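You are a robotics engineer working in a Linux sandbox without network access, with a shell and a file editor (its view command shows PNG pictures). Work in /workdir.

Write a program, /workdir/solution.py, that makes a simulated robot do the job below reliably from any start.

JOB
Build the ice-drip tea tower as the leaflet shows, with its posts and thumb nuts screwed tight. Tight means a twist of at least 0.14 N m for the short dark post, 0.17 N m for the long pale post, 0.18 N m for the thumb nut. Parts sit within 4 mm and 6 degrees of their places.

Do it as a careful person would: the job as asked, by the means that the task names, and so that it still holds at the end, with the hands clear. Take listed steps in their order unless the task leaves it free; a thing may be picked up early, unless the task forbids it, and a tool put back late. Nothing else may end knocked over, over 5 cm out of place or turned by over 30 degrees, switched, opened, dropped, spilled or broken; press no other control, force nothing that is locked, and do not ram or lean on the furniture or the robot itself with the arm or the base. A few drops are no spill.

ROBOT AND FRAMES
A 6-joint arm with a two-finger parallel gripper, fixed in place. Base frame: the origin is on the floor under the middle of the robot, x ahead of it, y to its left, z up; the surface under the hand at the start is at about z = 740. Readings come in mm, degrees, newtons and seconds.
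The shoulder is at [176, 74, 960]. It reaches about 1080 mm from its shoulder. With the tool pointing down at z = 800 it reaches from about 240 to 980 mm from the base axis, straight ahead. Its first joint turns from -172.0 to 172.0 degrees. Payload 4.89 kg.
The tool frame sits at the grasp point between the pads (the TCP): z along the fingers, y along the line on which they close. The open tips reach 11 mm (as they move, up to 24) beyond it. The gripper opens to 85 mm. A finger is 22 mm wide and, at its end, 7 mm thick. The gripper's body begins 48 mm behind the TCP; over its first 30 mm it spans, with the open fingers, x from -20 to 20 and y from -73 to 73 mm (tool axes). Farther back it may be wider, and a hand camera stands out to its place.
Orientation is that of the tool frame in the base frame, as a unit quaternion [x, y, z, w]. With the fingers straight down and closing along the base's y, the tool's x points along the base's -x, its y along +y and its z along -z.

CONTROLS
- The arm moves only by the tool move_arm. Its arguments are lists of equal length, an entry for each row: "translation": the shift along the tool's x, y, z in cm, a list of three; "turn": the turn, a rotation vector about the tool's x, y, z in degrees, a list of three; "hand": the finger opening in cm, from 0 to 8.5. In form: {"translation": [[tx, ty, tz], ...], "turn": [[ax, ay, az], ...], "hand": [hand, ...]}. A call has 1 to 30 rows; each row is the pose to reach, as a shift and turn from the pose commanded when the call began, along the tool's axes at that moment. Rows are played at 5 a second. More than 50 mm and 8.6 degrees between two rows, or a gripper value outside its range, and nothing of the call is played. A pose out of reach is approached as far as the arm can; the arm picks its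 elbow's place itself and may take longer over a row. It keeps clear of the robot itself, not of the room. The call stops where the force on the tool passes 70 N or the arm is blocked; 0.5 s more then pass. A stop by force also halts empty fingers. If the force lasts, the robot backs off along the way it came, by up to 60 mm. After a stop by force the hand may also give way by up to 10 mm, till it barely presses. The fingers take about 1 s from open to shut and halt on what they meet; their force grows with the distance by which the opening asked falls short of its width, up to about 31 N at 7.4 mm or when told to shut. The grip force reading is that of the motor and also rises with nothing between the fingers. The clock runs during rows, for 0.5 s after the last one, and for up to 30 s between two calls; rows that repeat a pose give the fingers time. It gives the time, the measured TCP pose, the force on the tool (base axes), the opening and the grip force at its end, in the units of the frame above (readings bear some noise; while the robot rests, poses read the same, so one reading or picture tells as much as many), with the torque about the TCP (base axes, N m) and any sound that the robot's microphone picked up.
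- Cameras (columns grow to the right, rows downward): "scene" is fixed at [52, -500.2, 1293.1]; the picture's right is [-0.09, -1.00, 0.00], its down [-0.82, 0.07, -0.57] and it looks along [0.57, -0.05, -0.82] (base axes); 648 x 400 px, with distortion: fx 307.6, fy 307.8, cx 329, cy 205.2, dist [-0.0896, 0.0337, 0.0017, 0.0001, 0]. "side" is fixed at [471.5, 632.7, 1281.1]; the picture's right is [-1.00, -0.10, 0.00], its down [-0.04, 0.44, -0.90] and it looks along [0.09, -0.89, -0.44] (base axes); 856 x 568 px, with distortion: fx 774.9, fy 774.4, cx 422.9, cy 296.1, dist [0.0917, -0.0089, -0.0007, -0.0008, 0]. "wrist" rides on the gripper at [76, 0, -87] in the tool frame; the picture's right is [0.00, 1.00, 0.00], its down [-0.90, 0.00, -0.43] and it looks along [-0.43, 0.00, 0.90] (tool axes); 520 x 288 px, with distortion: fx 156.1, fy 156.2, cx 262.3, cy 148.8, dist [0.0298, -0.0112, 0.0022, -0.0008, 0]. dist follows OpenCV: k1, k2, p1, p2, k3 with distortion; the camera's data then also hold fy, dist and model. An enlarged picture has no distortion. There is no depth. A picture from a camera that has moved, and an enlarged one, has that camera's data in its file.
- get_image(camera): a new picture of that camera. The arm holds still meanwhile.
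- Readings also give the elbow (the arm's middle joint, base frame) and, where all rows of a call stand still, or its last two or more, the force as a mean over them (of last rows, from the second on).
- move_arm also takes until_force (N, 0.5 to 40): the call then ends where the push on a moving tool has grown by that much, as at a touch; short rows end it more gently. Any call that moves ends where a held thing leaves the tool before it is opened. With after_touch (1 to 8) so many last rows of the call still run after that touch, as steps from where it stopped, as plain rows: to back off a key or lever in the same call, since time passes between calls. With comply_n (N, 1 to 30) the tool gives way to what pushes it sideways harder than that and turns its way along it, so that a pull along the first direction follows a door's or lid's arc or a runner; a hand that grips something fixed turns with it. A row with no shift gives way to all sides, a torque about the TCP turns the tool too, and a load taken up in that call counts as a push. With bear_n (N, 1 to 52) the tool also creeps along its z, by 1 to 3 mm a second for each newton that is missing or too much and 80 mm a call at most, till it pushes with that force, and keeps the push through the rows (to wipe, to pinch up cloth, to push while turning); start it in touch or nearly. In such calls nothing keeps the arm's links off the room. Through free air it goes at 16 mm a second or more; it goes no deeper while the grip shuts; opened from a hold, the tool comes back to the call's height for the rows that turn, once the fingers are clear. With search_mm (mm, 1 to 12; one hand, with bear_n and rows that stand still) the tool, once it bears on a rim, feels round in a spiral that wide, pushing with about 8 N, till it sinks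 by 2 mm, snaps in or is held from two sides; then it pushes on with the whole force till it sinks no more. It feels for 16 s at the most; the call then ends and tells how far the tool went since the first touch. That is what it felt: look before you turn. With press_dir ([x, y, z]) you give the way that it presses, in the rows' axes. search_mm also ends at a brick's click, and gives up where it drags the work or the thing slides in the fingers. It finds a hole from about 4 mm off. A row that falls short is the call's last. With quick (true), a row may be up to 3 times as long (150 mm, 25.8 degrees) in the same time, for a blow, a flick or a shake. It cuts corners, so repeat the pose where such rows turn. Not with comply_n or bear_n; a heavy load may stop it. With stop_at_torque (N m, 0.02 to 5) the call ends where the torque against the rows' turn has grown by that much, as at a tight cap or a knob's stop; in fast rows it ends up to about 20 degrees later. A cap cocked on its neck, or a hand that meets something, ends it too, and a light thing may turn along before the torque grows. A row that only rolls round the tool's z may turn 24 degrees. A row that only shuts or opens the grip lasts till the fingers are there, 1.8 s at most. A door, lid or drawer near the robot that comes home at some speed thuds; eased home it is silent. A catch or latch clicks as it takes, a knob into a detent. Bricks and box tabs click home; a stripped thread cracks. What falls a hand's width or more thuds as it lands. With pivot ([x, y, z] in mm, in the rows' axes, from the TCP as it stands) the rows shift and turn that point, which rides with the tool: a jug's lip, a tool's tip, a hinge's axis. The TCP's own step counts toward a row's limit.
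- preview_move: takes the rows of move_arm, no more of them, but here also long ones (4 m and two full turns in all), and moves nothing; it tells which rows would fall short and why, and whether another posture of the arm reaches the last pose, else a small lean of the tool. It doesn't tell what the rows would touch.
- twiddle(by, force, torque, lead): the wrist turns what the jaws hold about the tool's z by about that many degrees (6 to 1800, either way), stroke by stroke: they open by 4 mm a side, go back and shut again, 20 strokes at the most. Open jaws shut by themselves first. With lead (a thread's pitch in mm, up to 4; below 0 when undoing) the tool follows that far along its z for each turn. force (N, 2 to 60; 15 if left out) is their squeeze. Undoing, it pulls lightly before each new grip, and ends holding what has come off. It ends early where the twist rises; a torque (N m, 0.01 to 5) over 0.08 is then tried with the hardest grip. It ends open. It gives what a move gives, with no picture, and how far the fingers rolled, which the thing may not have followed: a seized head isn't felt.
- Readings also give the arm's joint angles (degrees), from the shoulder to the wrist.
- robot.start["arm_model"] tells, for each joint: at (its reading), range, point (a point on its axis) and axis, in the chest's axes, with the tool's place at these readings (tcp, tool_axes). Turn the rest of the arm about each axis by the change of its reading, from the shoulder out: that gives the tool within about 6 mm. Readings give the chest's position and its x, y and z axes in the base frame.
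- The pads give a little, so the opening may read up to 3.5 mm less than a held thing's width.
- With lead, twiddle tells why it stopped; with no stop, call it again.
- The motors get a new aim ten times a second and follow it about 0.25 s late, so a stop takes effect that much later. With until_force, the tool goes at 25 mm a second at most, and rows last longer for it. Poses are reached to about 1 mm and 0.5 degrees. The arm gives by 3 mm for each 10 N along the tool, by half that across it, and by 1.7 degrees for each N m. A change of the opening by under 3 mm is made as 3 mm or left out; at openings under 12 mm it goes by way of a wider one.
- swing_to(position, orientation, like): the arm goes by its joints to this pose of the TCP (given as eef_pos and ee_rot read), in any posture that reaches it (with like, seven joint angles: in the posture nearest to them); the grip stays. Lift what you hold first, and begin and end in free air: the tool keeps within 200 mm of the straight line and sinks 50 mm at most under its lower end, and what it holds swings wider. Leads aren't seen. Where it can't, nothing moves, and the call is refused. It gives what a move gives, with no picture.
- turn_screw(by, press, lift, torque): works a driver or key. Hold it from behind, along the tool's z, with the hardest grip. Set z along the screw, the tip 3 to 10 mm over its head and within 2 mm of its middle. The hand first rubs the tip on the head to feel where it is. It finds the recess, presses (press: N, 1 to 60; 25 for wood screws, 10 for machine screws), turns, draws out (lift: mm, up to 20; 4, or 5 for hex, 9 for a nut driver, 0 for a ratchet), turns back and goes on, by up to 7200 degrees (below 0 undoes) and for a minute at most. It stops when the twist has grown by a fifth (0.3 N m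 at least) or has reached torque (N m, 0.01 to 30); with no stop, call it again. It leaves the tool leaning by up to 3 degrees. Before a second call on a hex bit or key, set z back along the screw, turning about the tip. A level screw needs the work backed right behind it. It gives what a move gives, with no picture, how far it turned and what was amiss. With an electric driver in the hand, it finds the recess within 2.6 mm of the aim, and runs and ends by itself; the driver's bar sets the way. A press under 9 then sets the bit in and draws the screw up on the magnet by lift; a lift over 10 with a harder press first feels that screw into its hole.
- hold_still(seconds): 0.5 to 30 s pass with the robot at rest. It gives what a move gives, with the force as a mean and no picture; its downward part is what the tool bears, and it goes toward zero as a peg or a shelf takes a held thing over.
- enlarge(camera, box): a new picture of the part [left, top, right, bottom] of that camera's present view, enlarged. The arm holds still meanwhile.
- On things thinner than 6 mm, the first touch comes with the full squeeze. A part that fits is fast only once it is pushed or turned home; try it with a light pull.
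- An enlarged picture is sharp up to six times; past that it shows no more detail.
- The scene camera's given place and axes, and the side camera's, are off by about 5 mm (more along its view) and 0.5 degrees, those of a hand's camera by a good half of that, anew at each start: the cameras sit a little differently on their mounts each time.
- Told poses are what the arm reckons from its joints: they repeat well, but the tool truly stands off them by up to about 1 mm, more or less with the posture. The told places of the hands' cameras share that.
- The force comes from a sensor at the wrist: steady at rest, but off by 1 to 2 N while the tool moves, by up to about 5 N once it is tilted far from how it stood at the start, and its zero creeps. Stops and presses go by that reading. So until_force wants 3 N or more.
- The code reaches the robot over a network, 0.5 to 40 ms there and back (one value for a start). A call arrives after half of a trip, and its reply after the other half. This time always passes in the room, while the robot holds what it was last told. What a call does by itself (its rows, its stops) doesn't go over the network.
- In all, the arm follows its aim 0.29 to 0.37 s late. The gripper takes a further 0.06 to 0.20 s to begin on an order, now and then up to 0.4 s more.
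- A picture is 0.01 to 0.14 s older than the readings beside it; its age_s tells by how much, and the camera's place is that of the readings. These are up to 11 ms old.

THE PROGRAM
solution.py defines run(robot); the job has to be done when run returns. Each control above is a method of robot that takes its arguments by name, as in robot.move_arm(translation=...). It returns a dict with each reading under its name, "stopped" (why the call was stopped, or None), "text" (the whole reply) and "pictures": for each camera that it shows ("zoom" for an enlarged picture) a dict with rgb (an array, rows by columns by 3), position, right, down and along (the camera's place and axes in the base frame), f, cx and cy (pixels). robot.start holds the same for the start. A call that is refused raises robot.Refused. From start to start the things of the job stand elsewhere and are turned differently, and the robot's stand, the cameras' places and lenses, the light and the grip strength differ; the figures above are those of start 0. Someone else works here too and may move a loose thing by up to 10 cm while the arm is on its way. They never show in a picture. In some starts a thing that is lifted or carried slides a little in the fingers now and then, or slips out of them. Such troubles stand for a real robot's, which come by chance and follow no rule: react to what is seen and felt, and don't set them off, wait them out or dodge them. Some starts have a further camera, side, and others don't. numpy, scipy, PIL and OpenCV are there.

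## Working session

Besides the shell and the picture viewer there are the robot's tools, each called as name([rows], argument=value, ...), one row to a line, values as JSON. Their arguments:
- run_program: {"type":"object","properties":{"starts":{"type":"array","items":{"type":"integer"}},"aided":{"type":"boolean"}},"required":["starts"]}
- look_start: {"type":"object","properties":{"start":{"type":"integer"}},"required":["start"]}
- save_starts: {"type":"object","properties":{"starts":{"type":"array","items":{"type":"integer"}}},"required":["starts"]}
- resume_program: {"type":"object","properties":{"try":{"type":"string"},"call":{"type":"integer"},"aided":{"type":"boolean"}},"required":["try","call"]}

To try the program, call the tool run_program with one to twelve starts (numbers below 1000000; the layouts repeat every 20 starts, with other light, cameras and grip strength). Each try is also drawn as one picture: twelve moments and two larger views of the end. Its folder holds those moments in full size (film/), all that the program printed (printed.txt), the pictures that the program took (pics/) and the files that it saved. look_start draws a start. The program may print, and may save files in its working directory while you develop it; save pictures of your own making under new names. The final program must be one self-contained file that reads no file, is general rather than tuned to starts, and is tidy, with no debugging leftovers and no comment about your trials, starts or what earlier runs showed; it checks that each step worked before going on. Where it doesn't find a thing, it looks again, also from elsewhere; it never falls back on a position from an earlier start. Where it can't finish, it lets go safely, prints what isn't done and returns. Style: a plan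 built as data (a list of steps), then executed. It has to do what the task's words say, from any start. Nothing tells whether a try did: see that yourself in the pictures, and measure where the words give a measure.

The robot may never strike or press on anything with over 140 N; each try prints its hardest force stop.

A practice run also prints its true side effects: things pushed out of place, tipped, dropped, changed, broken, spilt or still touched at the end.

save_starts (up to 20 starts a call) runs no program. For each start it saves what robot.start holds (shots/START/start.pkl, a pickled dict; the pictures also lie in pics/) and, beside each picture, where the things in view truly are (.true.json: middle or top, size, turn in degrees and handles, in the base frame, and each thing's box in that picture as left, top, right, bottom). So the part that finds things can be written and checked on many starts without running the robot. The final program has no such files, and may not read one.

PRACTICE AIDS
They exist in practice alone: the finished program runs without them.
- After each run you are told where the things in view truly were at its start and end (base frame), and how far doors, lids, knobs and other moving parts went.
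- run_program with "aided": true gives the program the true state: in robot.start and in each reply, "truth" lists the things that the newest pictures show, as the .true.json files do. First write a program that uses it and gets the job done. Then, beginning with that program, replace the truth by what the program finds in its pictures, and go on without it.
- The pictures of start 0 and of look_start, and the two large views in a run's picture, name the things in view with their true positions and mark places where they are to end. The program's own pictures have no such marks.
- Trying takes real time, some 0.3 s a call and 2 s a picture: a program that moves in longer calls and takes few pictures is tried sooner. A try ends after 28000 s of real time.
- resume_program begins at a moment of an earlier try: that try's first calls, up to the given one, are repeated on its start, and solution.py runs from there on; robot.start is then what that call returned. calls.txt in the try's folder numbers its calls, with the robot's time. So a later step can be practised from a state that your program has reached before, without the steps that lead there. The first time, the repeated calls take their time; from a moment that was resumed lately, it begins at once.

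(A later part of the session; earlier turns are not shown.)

View /workdir/v/sc0.png

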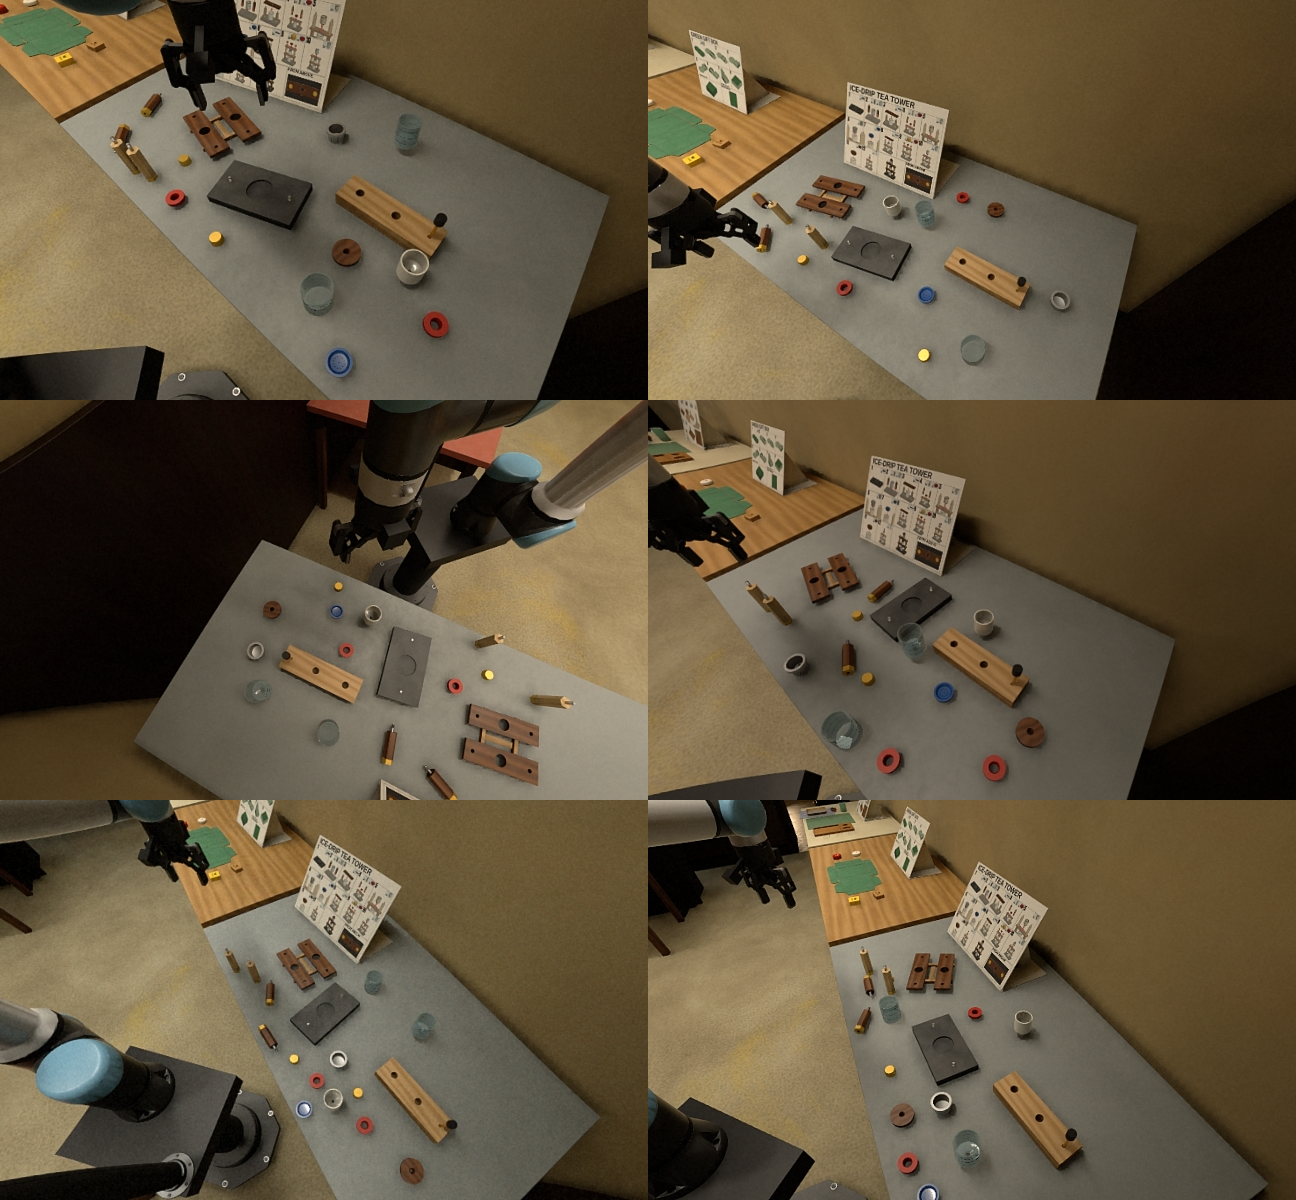

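View /workdir/v/sc6.png

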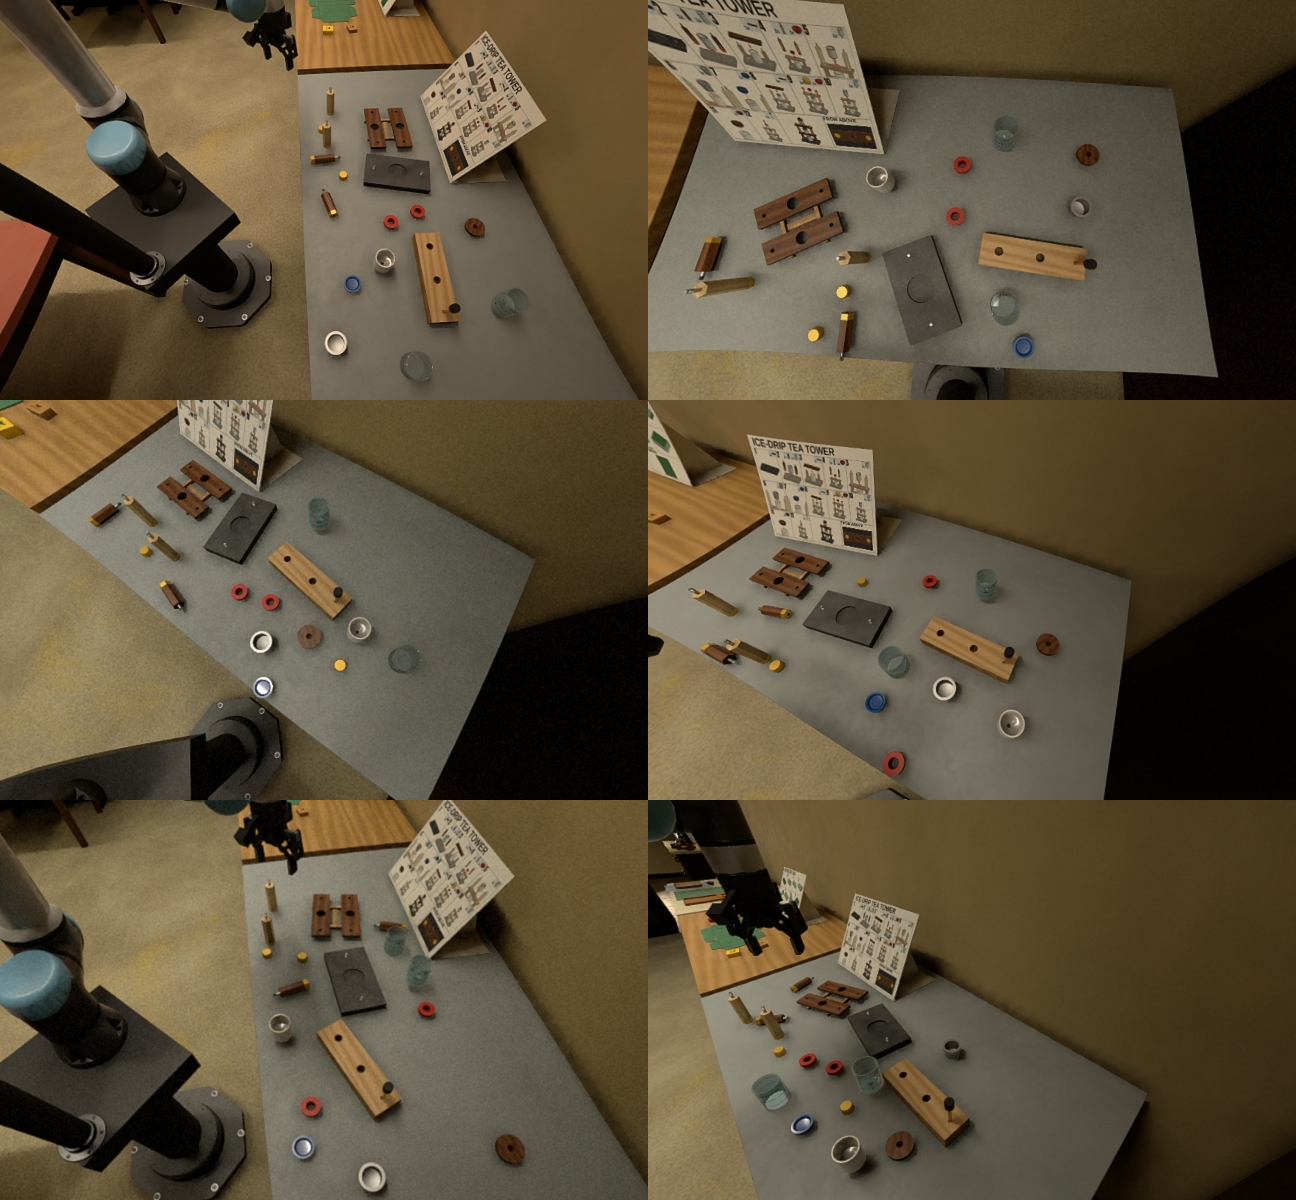

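View /workdir/v/sc12.png

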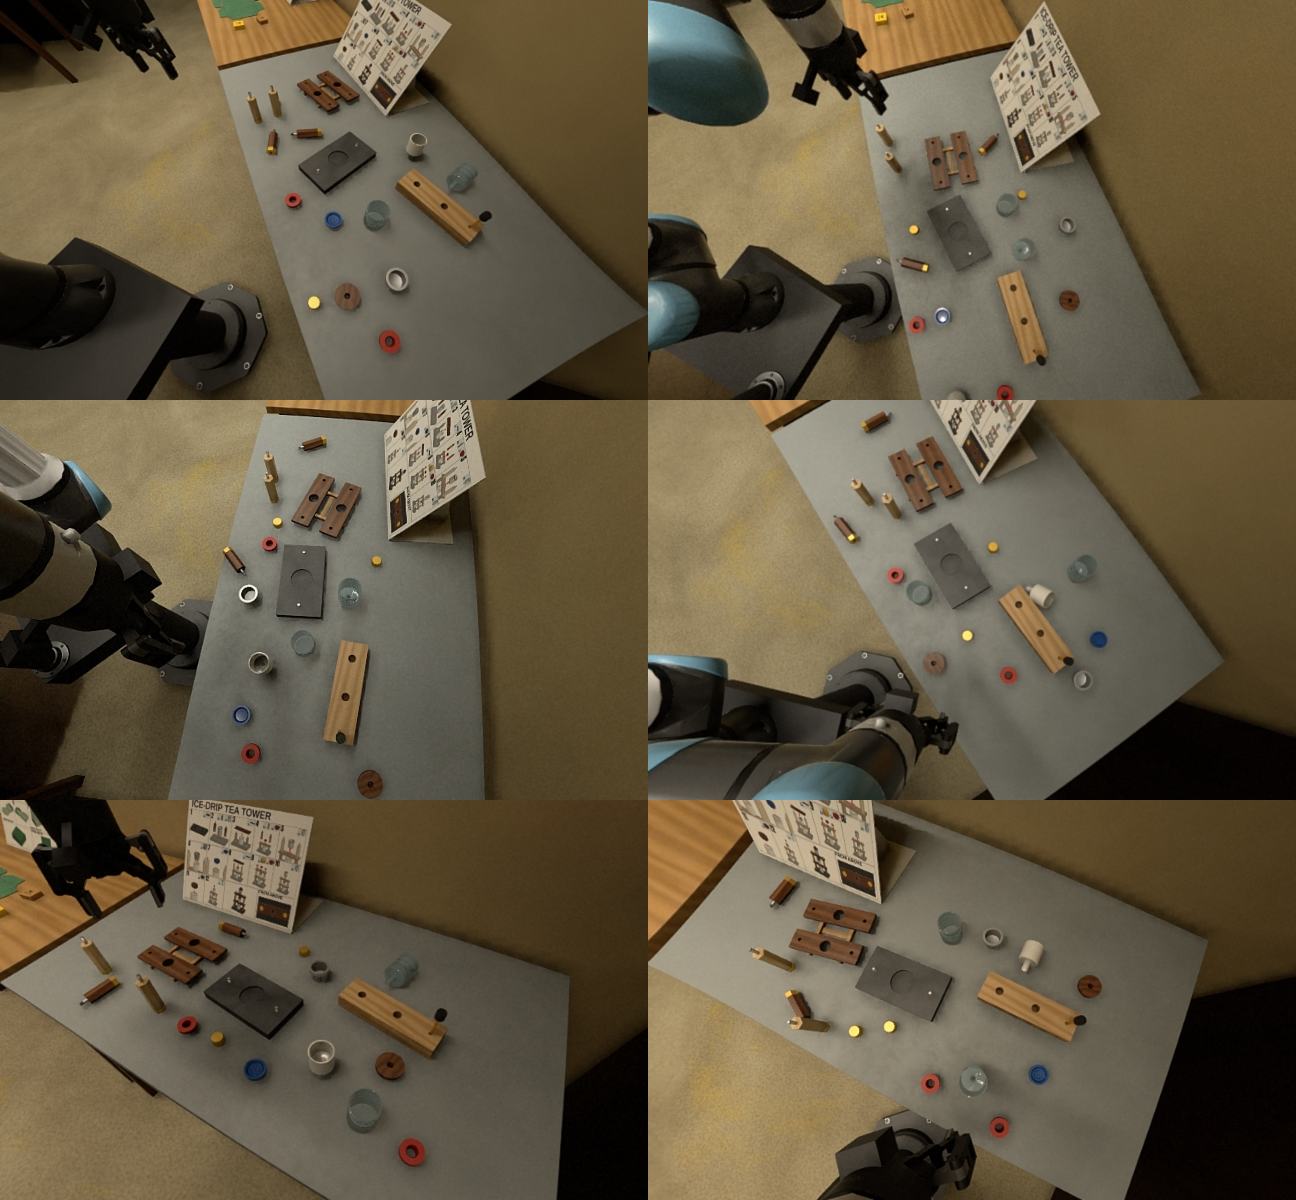

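```bash
cd /workdir && cat > tt.py <<'E'
import json,sys
def truth(i):
    out=[]
    for c in ('scene','side','wrist'):
        try: d=json.load(open(f'shots/{i}/pics/000_{c}.true.json'))
        except: continue
        for t in d['things']:
            if not any(o['name']==t['name'] and o['centre']==t['centre'] for o in out): out.append(t)
    return out
if __name__=='__main__':
    import collections
    by=collections.defaultdict(list)
    for i in range(20):
        for t in truth(i): by[t['name']].append((i,t))
    for n,l in by.items():
        print(n,len(l),set(tuple(t['size']) for i,t in l), set(tuple(t['foot_top_z']) for i,t in l), set(k for i,t in l for k in t))
        if n in ('tower base','leaf funnel','ice funnel','valve needle','short dark post'):
            print('   ',' | '.join(f"{i}:{t['centre'][0]:.0f},{t['centre'][1]:.0f} y{t['yaw']:.0f} t{t['tilt']}" for i,t in l))
        else: print('   tilts',[t['tilt'] for i,t in l])
E
python3 tt.py
cat > solution.py <<'E'
def run(robot):
    robot.enlarge(camera='side', box=[0,100,330,390])
    for box in ([0,140,140,260],[90,130,230,250],[170,110,310,230],[20,210,160,330],[120,190,260,310],[200,170,340,290],[40,270,180,390],[180,220,330,340]):
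        robot.enlarge(camera='side', box=box)
E
```

```text
tower base 20 {(204.0, 116.0, 34.0)} {(740.0, 774.0)} {'foot_top_z', 'box', 'name', 'centre', 'yaw', 'tilt', 'size'}
    0:480,-374 y63 t0 | 1:495,-450 y-124 t0 | 2:425,-420 y142 t0 | 3:560,-373 y-48 t0 | 4:432,-395 y-32 t0 | 5:537,-362 y-134 t0 | 6:596,-472 y-58 t0 | 7:433,-360 y158 t0 | 8:674,-335 y-34 t0 | 9:629,-285 y54 t0 | 10:565,-383 y-133 t0 | 11:662,-369 y37 t0 | 12:637,-358 y153 t0 | 13:489,-392 y-125 t0 | 14:525,-377 y48 t0 | 15:580,-394 y-137 t0 | 16:547,-465 y-142 t0 | 17:609,-383 y-132 t0 | 18:469,-445 y-144 t0 | 19:472,-366 y58 t0
glass beaker 20 {(56.0, 56.0, 66.0)} {(740.0, 806.0)} {'foot_top_z', 'box', 'name', 'centre', 'yaw', 'tilt', 'size'}
   tilts [0, 0, 0, 0, 0, 0, 0, 0, 0, 0, 0, 0, 0, 0, 0, 0, 0, 0, 0, 0]
tower shelf 40 {(192.0, 54.0, 10.0)} {(752.0, 762.0)} {'foot_top_z', 'box', 'name', 'centre', 'yaw', 'tilt', 'size'}
   tilts [0, 0, 0, 0, 0, 0, 0, 0, 0, 0, 0, 0, 0, 0, 0, 0, 0, 0, 0, 0, 0, 0, 0, 0, 0, 0, 0, 0, 0, 0, 0, 0, 0, 0, 0, 0, 0, 0, 0, 0]
seat ring 40 {(42.0, 42.0, 18.0)} {(740.0, 758.0)} {'foot_top_z', 'box', 'name', 'centre', 'yaw', 'tilt', 'size'}
   tilts [0, 0, 0, 0, 0, 0, 0, 0, 0, 0, 0, 0, 0, 0, 0, 0, 0, 0, 0, 0, 0, 0, 0, 0, 0, 0, 0, 0, 0, 0, 0, 0, 0, 0, 0, 0, 0, 0, 0, 0]
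leaf funnel 20 {(48.0, 48.0, 72.0)} {(717.0, 812.0), (740.0, 812.0), (732.0, 796.0)} {'foot_top_z', 'box', 'name', 'centre', 'yaw', 'tilt', 'size'}
    0:259,-655 y-16 t0 | 1:623,-530 y10 t0 | 2:261,-462 y-161 t0 | 3:450,-562 y80 t0 | 4:166,-482 y123 t0 | 5:664,-551 y-5 t0 | 6:315,-606 y112 t0 | 7:672,-449 y-88 t0 | 8:321,-587 y93 t0 | 9:244,-578 y52 t0 | 10:324,-333 y20 t0 | 11:283,-426 y173 t0 | 12:750,-557 y168 t0 | 13:100,-597 y114 t0 | 14:316,-499 y83 t0 | 15:548,-630 y120 t57 | 16:334,-568 y129 t0 | 17:567,-687 y-133 t90 | 18:493,-641 y40 t0 | 19:659,-389 y161 t0
leaf basket 20 {(49.0, 49.0, 36.0)} {(740.0, 776.0)} {'foot_top_z', 'box', 'name', 'centre', 'yaw', 'tilt', 'size'}
   tilts [0, 0, 0, 0, 0, 0, 0, 0, 0, 0, 0, 0, 0, 0, 0, 0, 0, 0, 0, 0]
drip plate 20 {(44.0, 44.0, 16.0)} {(740.0, 756.0)} {'foot_top_z', 'box', 'name', 'centre', 'yaw', 'tilt', 'size'}
   tilts [0, 0, 0, 0, 0, 0, 0, 0, 0, 0, 0, 0, 0, 0, 0, 0, 0, 0, 0, 0]
ice funnel 20 {(56.0, 56.0, 92.0)} {(740.0, 832.0), (732.0, 804.0), (729.0, 807.0)} {'foot_top_z', 'box', 'name', 'centre', 'yaw', 'tilt', 'size'}
    0:593,-725 y-69 t0 | 1:556,-628 y-10 t0 | 2:354,-825 y106 t0 | 3:409,-389 y-42 t0 | 4:429,-694 y-19 t0 | 5:284,-532 y77 t0 | 6:419,-899 y-82 t0 | 7:561,-728 y0 t0 | 8:637,-552 y-128 t0 | 9:571,-656 y116 t0 | 10:647,-525 y141 t0 | 11:455,-413 y140 t0 | 12:693,-698 y-118 t90 | 13:522,-582 y126 t0 | 14:588,-496 y27 t0 | 15:626,-722 y-137 t0 | 16:513,-807 y-149 t90 | 17:348,-473 y127 t0 | 18:491,-796 y113 t0 | 19:45,-533 y146 t0
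funnel lid 20 {(56.0, 56.0, 17.0)} {(740.0, 757.0)} {'foot_top_z', 'box', 'name', 'centre', 'yaw', 'tilt', 'size'}
   tilts [0, 0, 0, 0, 0, 0, 0, 0, 0, 0, 0, 0, 0, 0, 0, 0, 0, 0, 0, 0]
valve needle 20 {(20.0, 20.0, 102.0)} {(745.0, 847.0)} {'foot_top_z', 'box', 'name', 'centre', 'yaw', 'tilt', 'size'}
    0:323,-710 y-135 t2 | 1:263,-819 y-136 t2 | 2:298,-723 y-135 t2 | 3:287,-604 y-135 t2 | 4:167,-763 y-129 t2 | 5:364,-718 y-126 t2 | 6:308,-790 y-138 t2 | 7:246,-644 y-142 t2 | 8:400,-553 y-144 t2 | 9:367,-623 y-136 t2 | 10:314,-606 y-114 t2 | 11:358,-604 y-135 t2 | 12:551,-739 y-117 t2 | 13:297,-724 y-136 t2 | 14:364,-731 y-140 t2 | 15:395,-710 y-132 t2 | 16:331,-795 y-145 t2 | 17:393,-710 y-135 t2 | 18:216,-745 y-135 t2 | 19:252,-639 y-135 t2
short dark post 40 {(25.0, 29.0, 98.0)} {(740.0, 765.0)} {'foot_top_z', 'box', 'name', 'centre', 'yaw', 'tilt', 'size'}
    0:852,-34 y-13 t90 | 0:701,18 y-177 t90 | 1:803,-70 y-142 t90 | 1:641,-111 y0 t90 | 2:598,-542 y147 t90 | 2:728,-460 y-160 t90 | 3:644,-277 y-37 t90 | 3:417,-220 y12 t90 | 4:300,-250 y-131 t90 | 4:464,-192 y18 t90 | 5:554,-91 y15 t90 | 5:683,-23 y-139 t90 | 6:495,-260 y-42 t90 | 6:374,-374 y60 t90 | 7:468,-167 y134 t90 | 7:823,-21 y132 t90 | 8:493,-148 y-149 t90 | 8:809,71 y-50 t90 | 9:630,30 y-134 t90 | 9:725,-81 y59 t90 | 10:801,-366 y115 t90 | 10:445,-264 y146 t90 | 11:921,-7 y-22 t90 | 11:708,-18 y-78 t90 | 12:704,-224 y116 t90 | 12:637,-139 y23 t90 | 13:341,-317 y104 t90 | 13:808,-339 y-13 t90 | 14:846,0 y164 t90 | 14:414,-215 y-91 t90 | 15:629,-76 y52 t90 | 15:979,-78 y-46 t90 | 16:815,-447 y-134 t90 | 16:679,-102 y127 t90 | 17:632,-118 y-164 t90 | 17:972,-122 y131 t90 | 18:386,-299 y-78 t90 | 18:468,-202 y-90 t90 | 19:479,-118 y179 t90 | 19:368,-262 y-77 t90
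long pale post 20 {(25.0, 29.0, 114.0)} {(740.0, 854.0)} {'foot_top_z', 'box', 'name', 'centre', 'yaw', 'tilt', 'size'}
   tilts [0, 0, 0, 0, 0, 0, 0, 0, 0, 0, 0, 0, 0, 0, 0, 0, 0, 0, 0, 0]
thumb nut 20 {(29.0, 29.0, 17.0)} {(740.0, 757.0)} {'foot_top_z', 'box', 'name', 'centre', 'yaw', 'tilt', 'size'}
   tilts [0, 0, 0, 0, 0, 0, 0, 0, 0, 0, 0, 0, 0, 0, 0, 0, 0, 0, 0, 0]
```

run_program(starts=[0])

```text
start 0: the program ran to its end; ended at 0 s after 9 calls; force stops 0; side effects: none; picture: runs/002_start0/film.png
truly, at the start (base frame, mm): tower base middle [480.0, -374.0, 757.0], turned 63.0 degrees; glass beaker middle [231.0, -487.0, 773.0], turned -45.0 degrees; tower shelf middle [694.0, -218.0, 757.0], turned -148.0 degrees; seat ring middle [484.0, -181.0, 749.0], turned -31.0 degrees; tower shelf middle [742.0, -295.0, 757.0], turned -148.0 degrees; seat ring middle [166.0, -682.0, 749.0], turned -154.0 degrees; leaf funnel middle [259.0, -655.0, 776.0], turned -16.0 degrees; leaf basket middle [647.0, -560.0, 758.0], turned -21.0 degrees; drip plate middle [124.0, -512.0, 748.0], turned 129.0 degrees; ice funnel middle [593.0, -725.0, 786.0], turned -69.0 degrees; funnel lid middle [317.0, -547.0, 748.0], turned -14.0 degrees; valve needle middle [323.0, -710.0, 796.0], turned -135.0 degrees; short dark post middle [852.0, -34.0, 752.0], turned -13.0 degrees; long pale post middle [564.0, -100.0, 797.0], turned -108.0 degrees; thumb nut middle [605.0, -177.0, 748.0], turned 138.0 degrees; short dark post middle [701.0, 18.0, 752.0], turned -177.0 degrees
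truly, at the end (base frame, mm): tower base middle [480.0, -374.0, 757.0], turned 63.0 degrees; glass beaker middle [231.0, -487.0, 773.0], turned -45.0 degrees; tower shelf middle [694.0, -218.0, 757.0], turned -148.0 degrees; seat ring middle [484.0, -181.0, 749.0], turned -31.0 degrees; tower shelf middle [742.0, -295.0, 757.0], turned -148.0 degrees; seat ring middle [166.0, -682.0, 749.0], turned -154.0 degrees; leaf funnel middle [259.0, -655.0, 776.0], turned -16.0 degrees; leaf basket middle [647.0, -560.0, 758.0], turned -21.0 degrees; drip plate middle [124.0, -512.0, 748.0], turned 129.0 degrees; ice funnel middle [593.0, -725.0, 786.0], turned -69.0 degrees; funnel lid middle [317.0, -547.0, 748.0], turned -14.0 degrees; valve needle middle [323.0, -710.0, 796.0], turned -135.0 degrees; short dark post middle [852.0, -34.0, 752.0], turned -13.0 degrees; long pale post middle [564.0, -100.0, 797.0], turned -108.0 degrees; thumb nut middle [605.0, -177.0, 748.0], turned 138.0 degrees; short dark post middle [701.0, 18.0, 752.0], turned -177.0 degrees
```

```bash
cd /workdir && ls -R runs/002_start0; cat runs/002_start0/calls.txt; cat runs/002_start0/pics/*zoom*.json | head -c 1500; python3 -c "
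import cv2,glob
for f in sorted(glob.glob('runs/002_start0/pics/*.png')): print(f,cv2.imread(f).shape)"
```

```text
runs/002_start0:
calls.txt
film
film.png
pics
printed.txt
solution.py

runs/002_start0/film:
00_0s.png
01_0s.png
02_0s.png
03_0s.png
04_0s.png
05_0s.png
06_0s.png
07_0s.png
08_0s.png
09_0s.png
10_0s.png
11_0s.png

runs/002_start0/pics:
000_scene.json
000_scene.png
000_side.json
000_side.png
000_wrist.json
000_wrist.png
001_zoom.json
001_zoom.png
002_zoom.json
002_zoom.png
003_zoom.json
003_zoom.png
004_zoom.json
004_zoom.png
005_zoom.json
005_zoom.png
006_zoom.json
006_zoom.png
007_zoom.json
007_zoom.png
008_zoom.json
008_zoom.png
009_zoom.json
009_zoom.png
1 0.0 s enlarge
2 0.1 s enlarge
3 0.1 s enlarge
4 0.1 s enlarge
5 0.2 s enlarge
6 0.2 s enlarge
7 0.2 s enlarge
8 0.3 s enlarge
9 0.3 s enlarge
{"position": [471.5, 632.7, 1281.1], "right": [-0.9953, -0.097, 0.0], "down": [-0.0427, 0.438, -0.8979], "along": [0.0871, -0.8937, -0.4401], "f": 1527.3, "cx": 870.4, "cy": 383.7, "age_s": 0.09}{"position": [471.5, 632.7, 1281.1], "right": [-0.9953, -0.097, 0.0], "down": [-0.0427, 0.438, -0.8979], "along": [0.0871, -0.8937, -0.4401], "f": 3713.2, "cx": 2081.6, "cy": 736.2, "age_s": 0.063}{"position": [471.5, 632.7, 1281.1], "right": [-0.9953, -0.097, 0.0], "down": [-0.0427, 0.438, -0.8979], "along": [0.0871, -0.8937, -0.4401], "f": 3695.3, "cx": 1663.2, "cy": 784.1, "age_s": 0.036}{"position": [471.5, 632.7, 1281.1], "right": [-0.9953, -0.097, 0.0], "down": [-0.0427, 0.438, -0.8979], "along": [0.0871, -0.8937, -0.4401], "f": 3690.1, "cx": 1290.1, "cy": 880.0, "age_s": 0.066}{"position": [471.5, 632.7, 1281.1], "right": [-0.9953, -0.097, 0.0], "down": [-0.0427, 0.438, -0.8979], "along": [0.0871, -0.8937, -0.4401], "f": 3710.6, "cx": 1991.5, "cy": 407.5, "age_s":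 0.039}{"position": [471.5, 632.7, 1281.1], "right": [-0.9953, -0.097, 0.0], "down": [-0.0427, 0.438, -0.8979], "along": [0.0871, -0.8937, -0.4401], "f": 3692.7, "cx": 1524.9, "cy": 502.5, "age_s": 0.069}{"position": [471.5, 632.7, 1281.1], "right": [-0.9953, -0.097, 0.0], "down": [-0.0427, 0.438, -0.8979], "along": [0.0871, -0.8937, -0.4401], "f": 3682.5, "cx": 1149.5, "cy": 597.0, "age_s": 0.043}{"position": [471.5, 632.7, 1281.1], "right": [-0.9953, -0.097, 0.0], "down": [-0.0427, 0.438, -0.8979], "along": [0.0871, runs/002_start0/pics/000_scene.png (400, 648, 3)
runs/002_start0/pics/000_side.png (568, 856, 3)
runs/002_start0/pics/000_wrist.png (288, 520, 3)
runs/002_start0/pics/001_zoom.png (569, 856, 3)
runs/002_start0/pics/002_zoom.png (569, 856, 3)
runs/002_start0/pics/003_zoom.png (569, 856, 3)
runs/002_start0/pics/004_zoom.png (569, 856, 3)
runs/002_start0/pics/005_zoom.png (569, 856, 3)
runs/002_start0/pics/006_zoom.png (569, 856, 3)
runs/002_start0/pics/007_zoom.png (569, 856, 3)
runs/002_start0/pics/008_zoom.png (569, 856, 3)
runs/002_start0/pics/009_zoom.png (569, 856, 3)
```

View /workdir/runs/002_start0/pics/001_zoom.png

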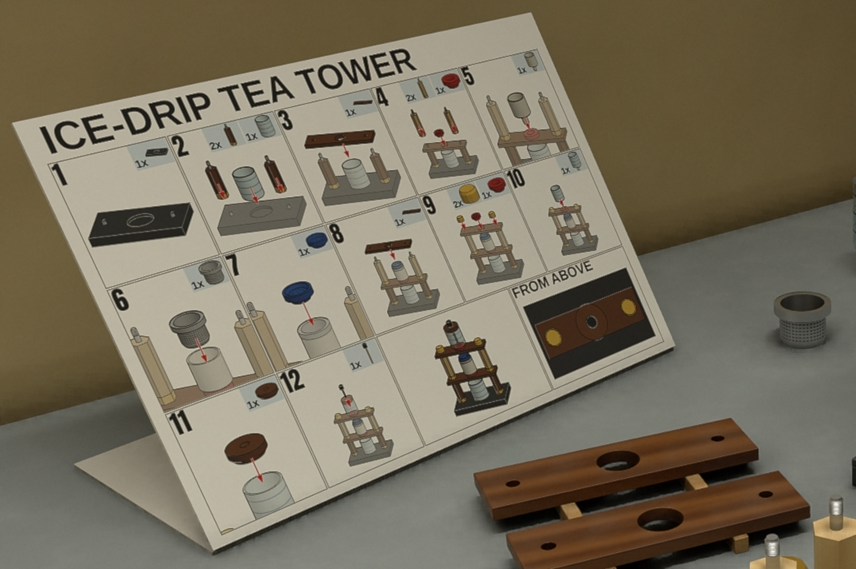

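View /workdir/runs/002_start0/pics/003_zoom.png

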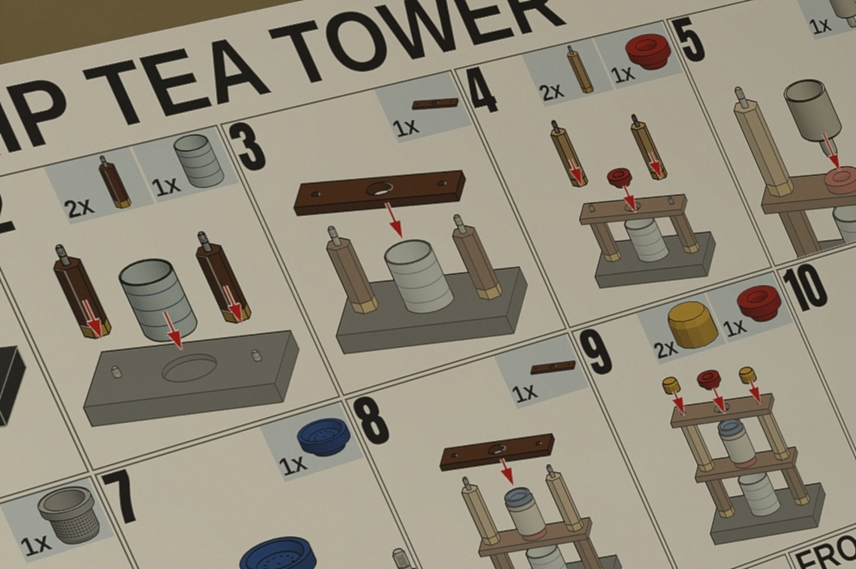

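```bash
cd /workdir && python3 -c "
import cv2,numpy as np
ims=[cv2.imread(f'runs/002_start0/pics/00{i}_zoom.png') for i in (4,5,8,9)]
cv2.imwrite('v/a.png',np.vstack([np.hstack(ims[:2]),np.hstack(ims[2:])]))"
```

```text
(no output)
```

View /workdir/v/a.png

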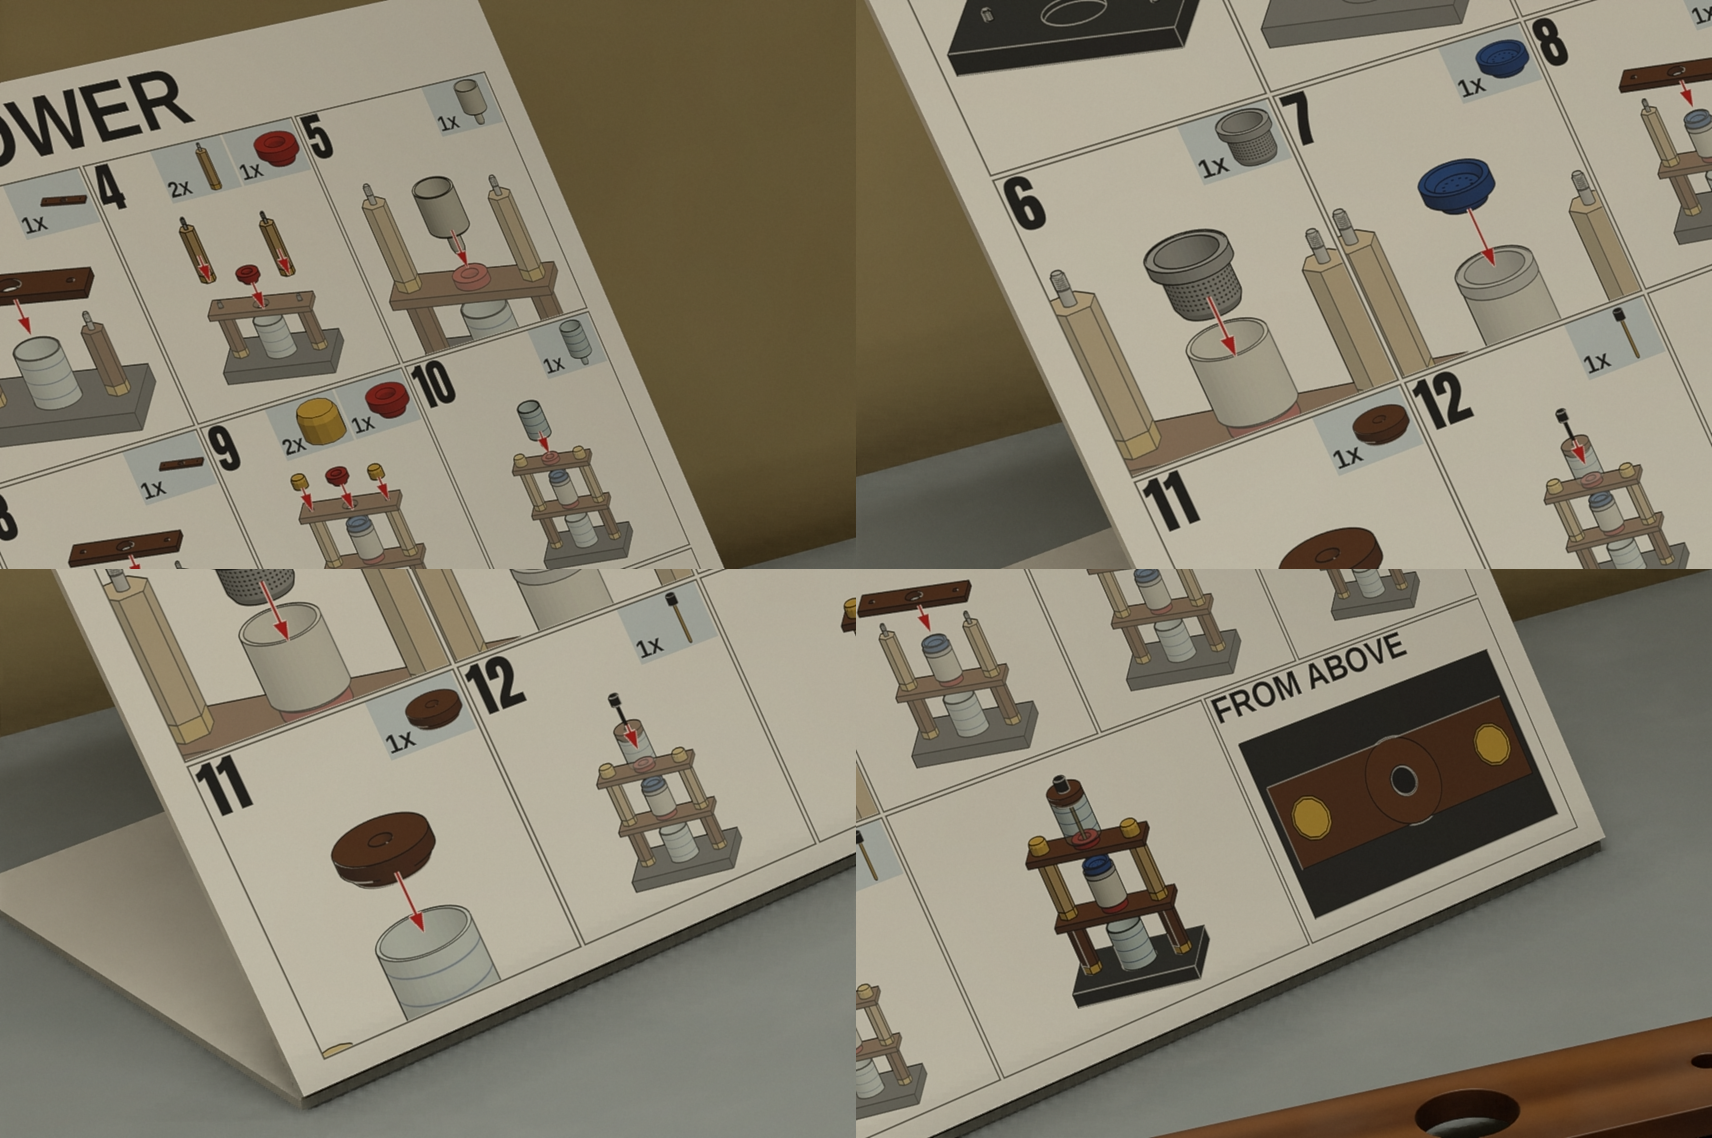

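```bash
cd /workdir && cat > solution.py <<'E'
import numpy as np, pickle
def proj(c,p):
    d=np.array(p,float)-c['position']
    x,y,z=d@c['right'],d@c['down'],d@c['along']
    x/=z;y/=z;r=x*x+y*y;k=c.get('dist',[0]*5)
    s=1+k[0]*r+k[1]*r*r
    return np.array([c['f']*x*s+c['cx'],c['f']*y*s+c['cy']])
def run(robot):
    tr=robot.start['truth']
    print(type(tr), tr)
    out=[]
    for cam,w,h in (('side',142,94),('scene',108,66)):
        c=robot.start['pictures'][cam]
        H,W=c['rgb'].shape[:2]
        things = tr if isinstance(tr,list) else tr[cam]
        for t in things:
            u,v=proj(c,t['centre'])
            l=int(np.clip(u-w/2,0,W-w));tp=int(np.clip(v-h/2,0,H-h))
            r=robot.enlarge(camera=cam,box=[l,tp,l+w,tp+h])
            out.append((cam,t,r['pictures']['zoom']))
    pickle.dump(out,open('zooms.pkl','wb'))
E
```

```text
(no output)
```

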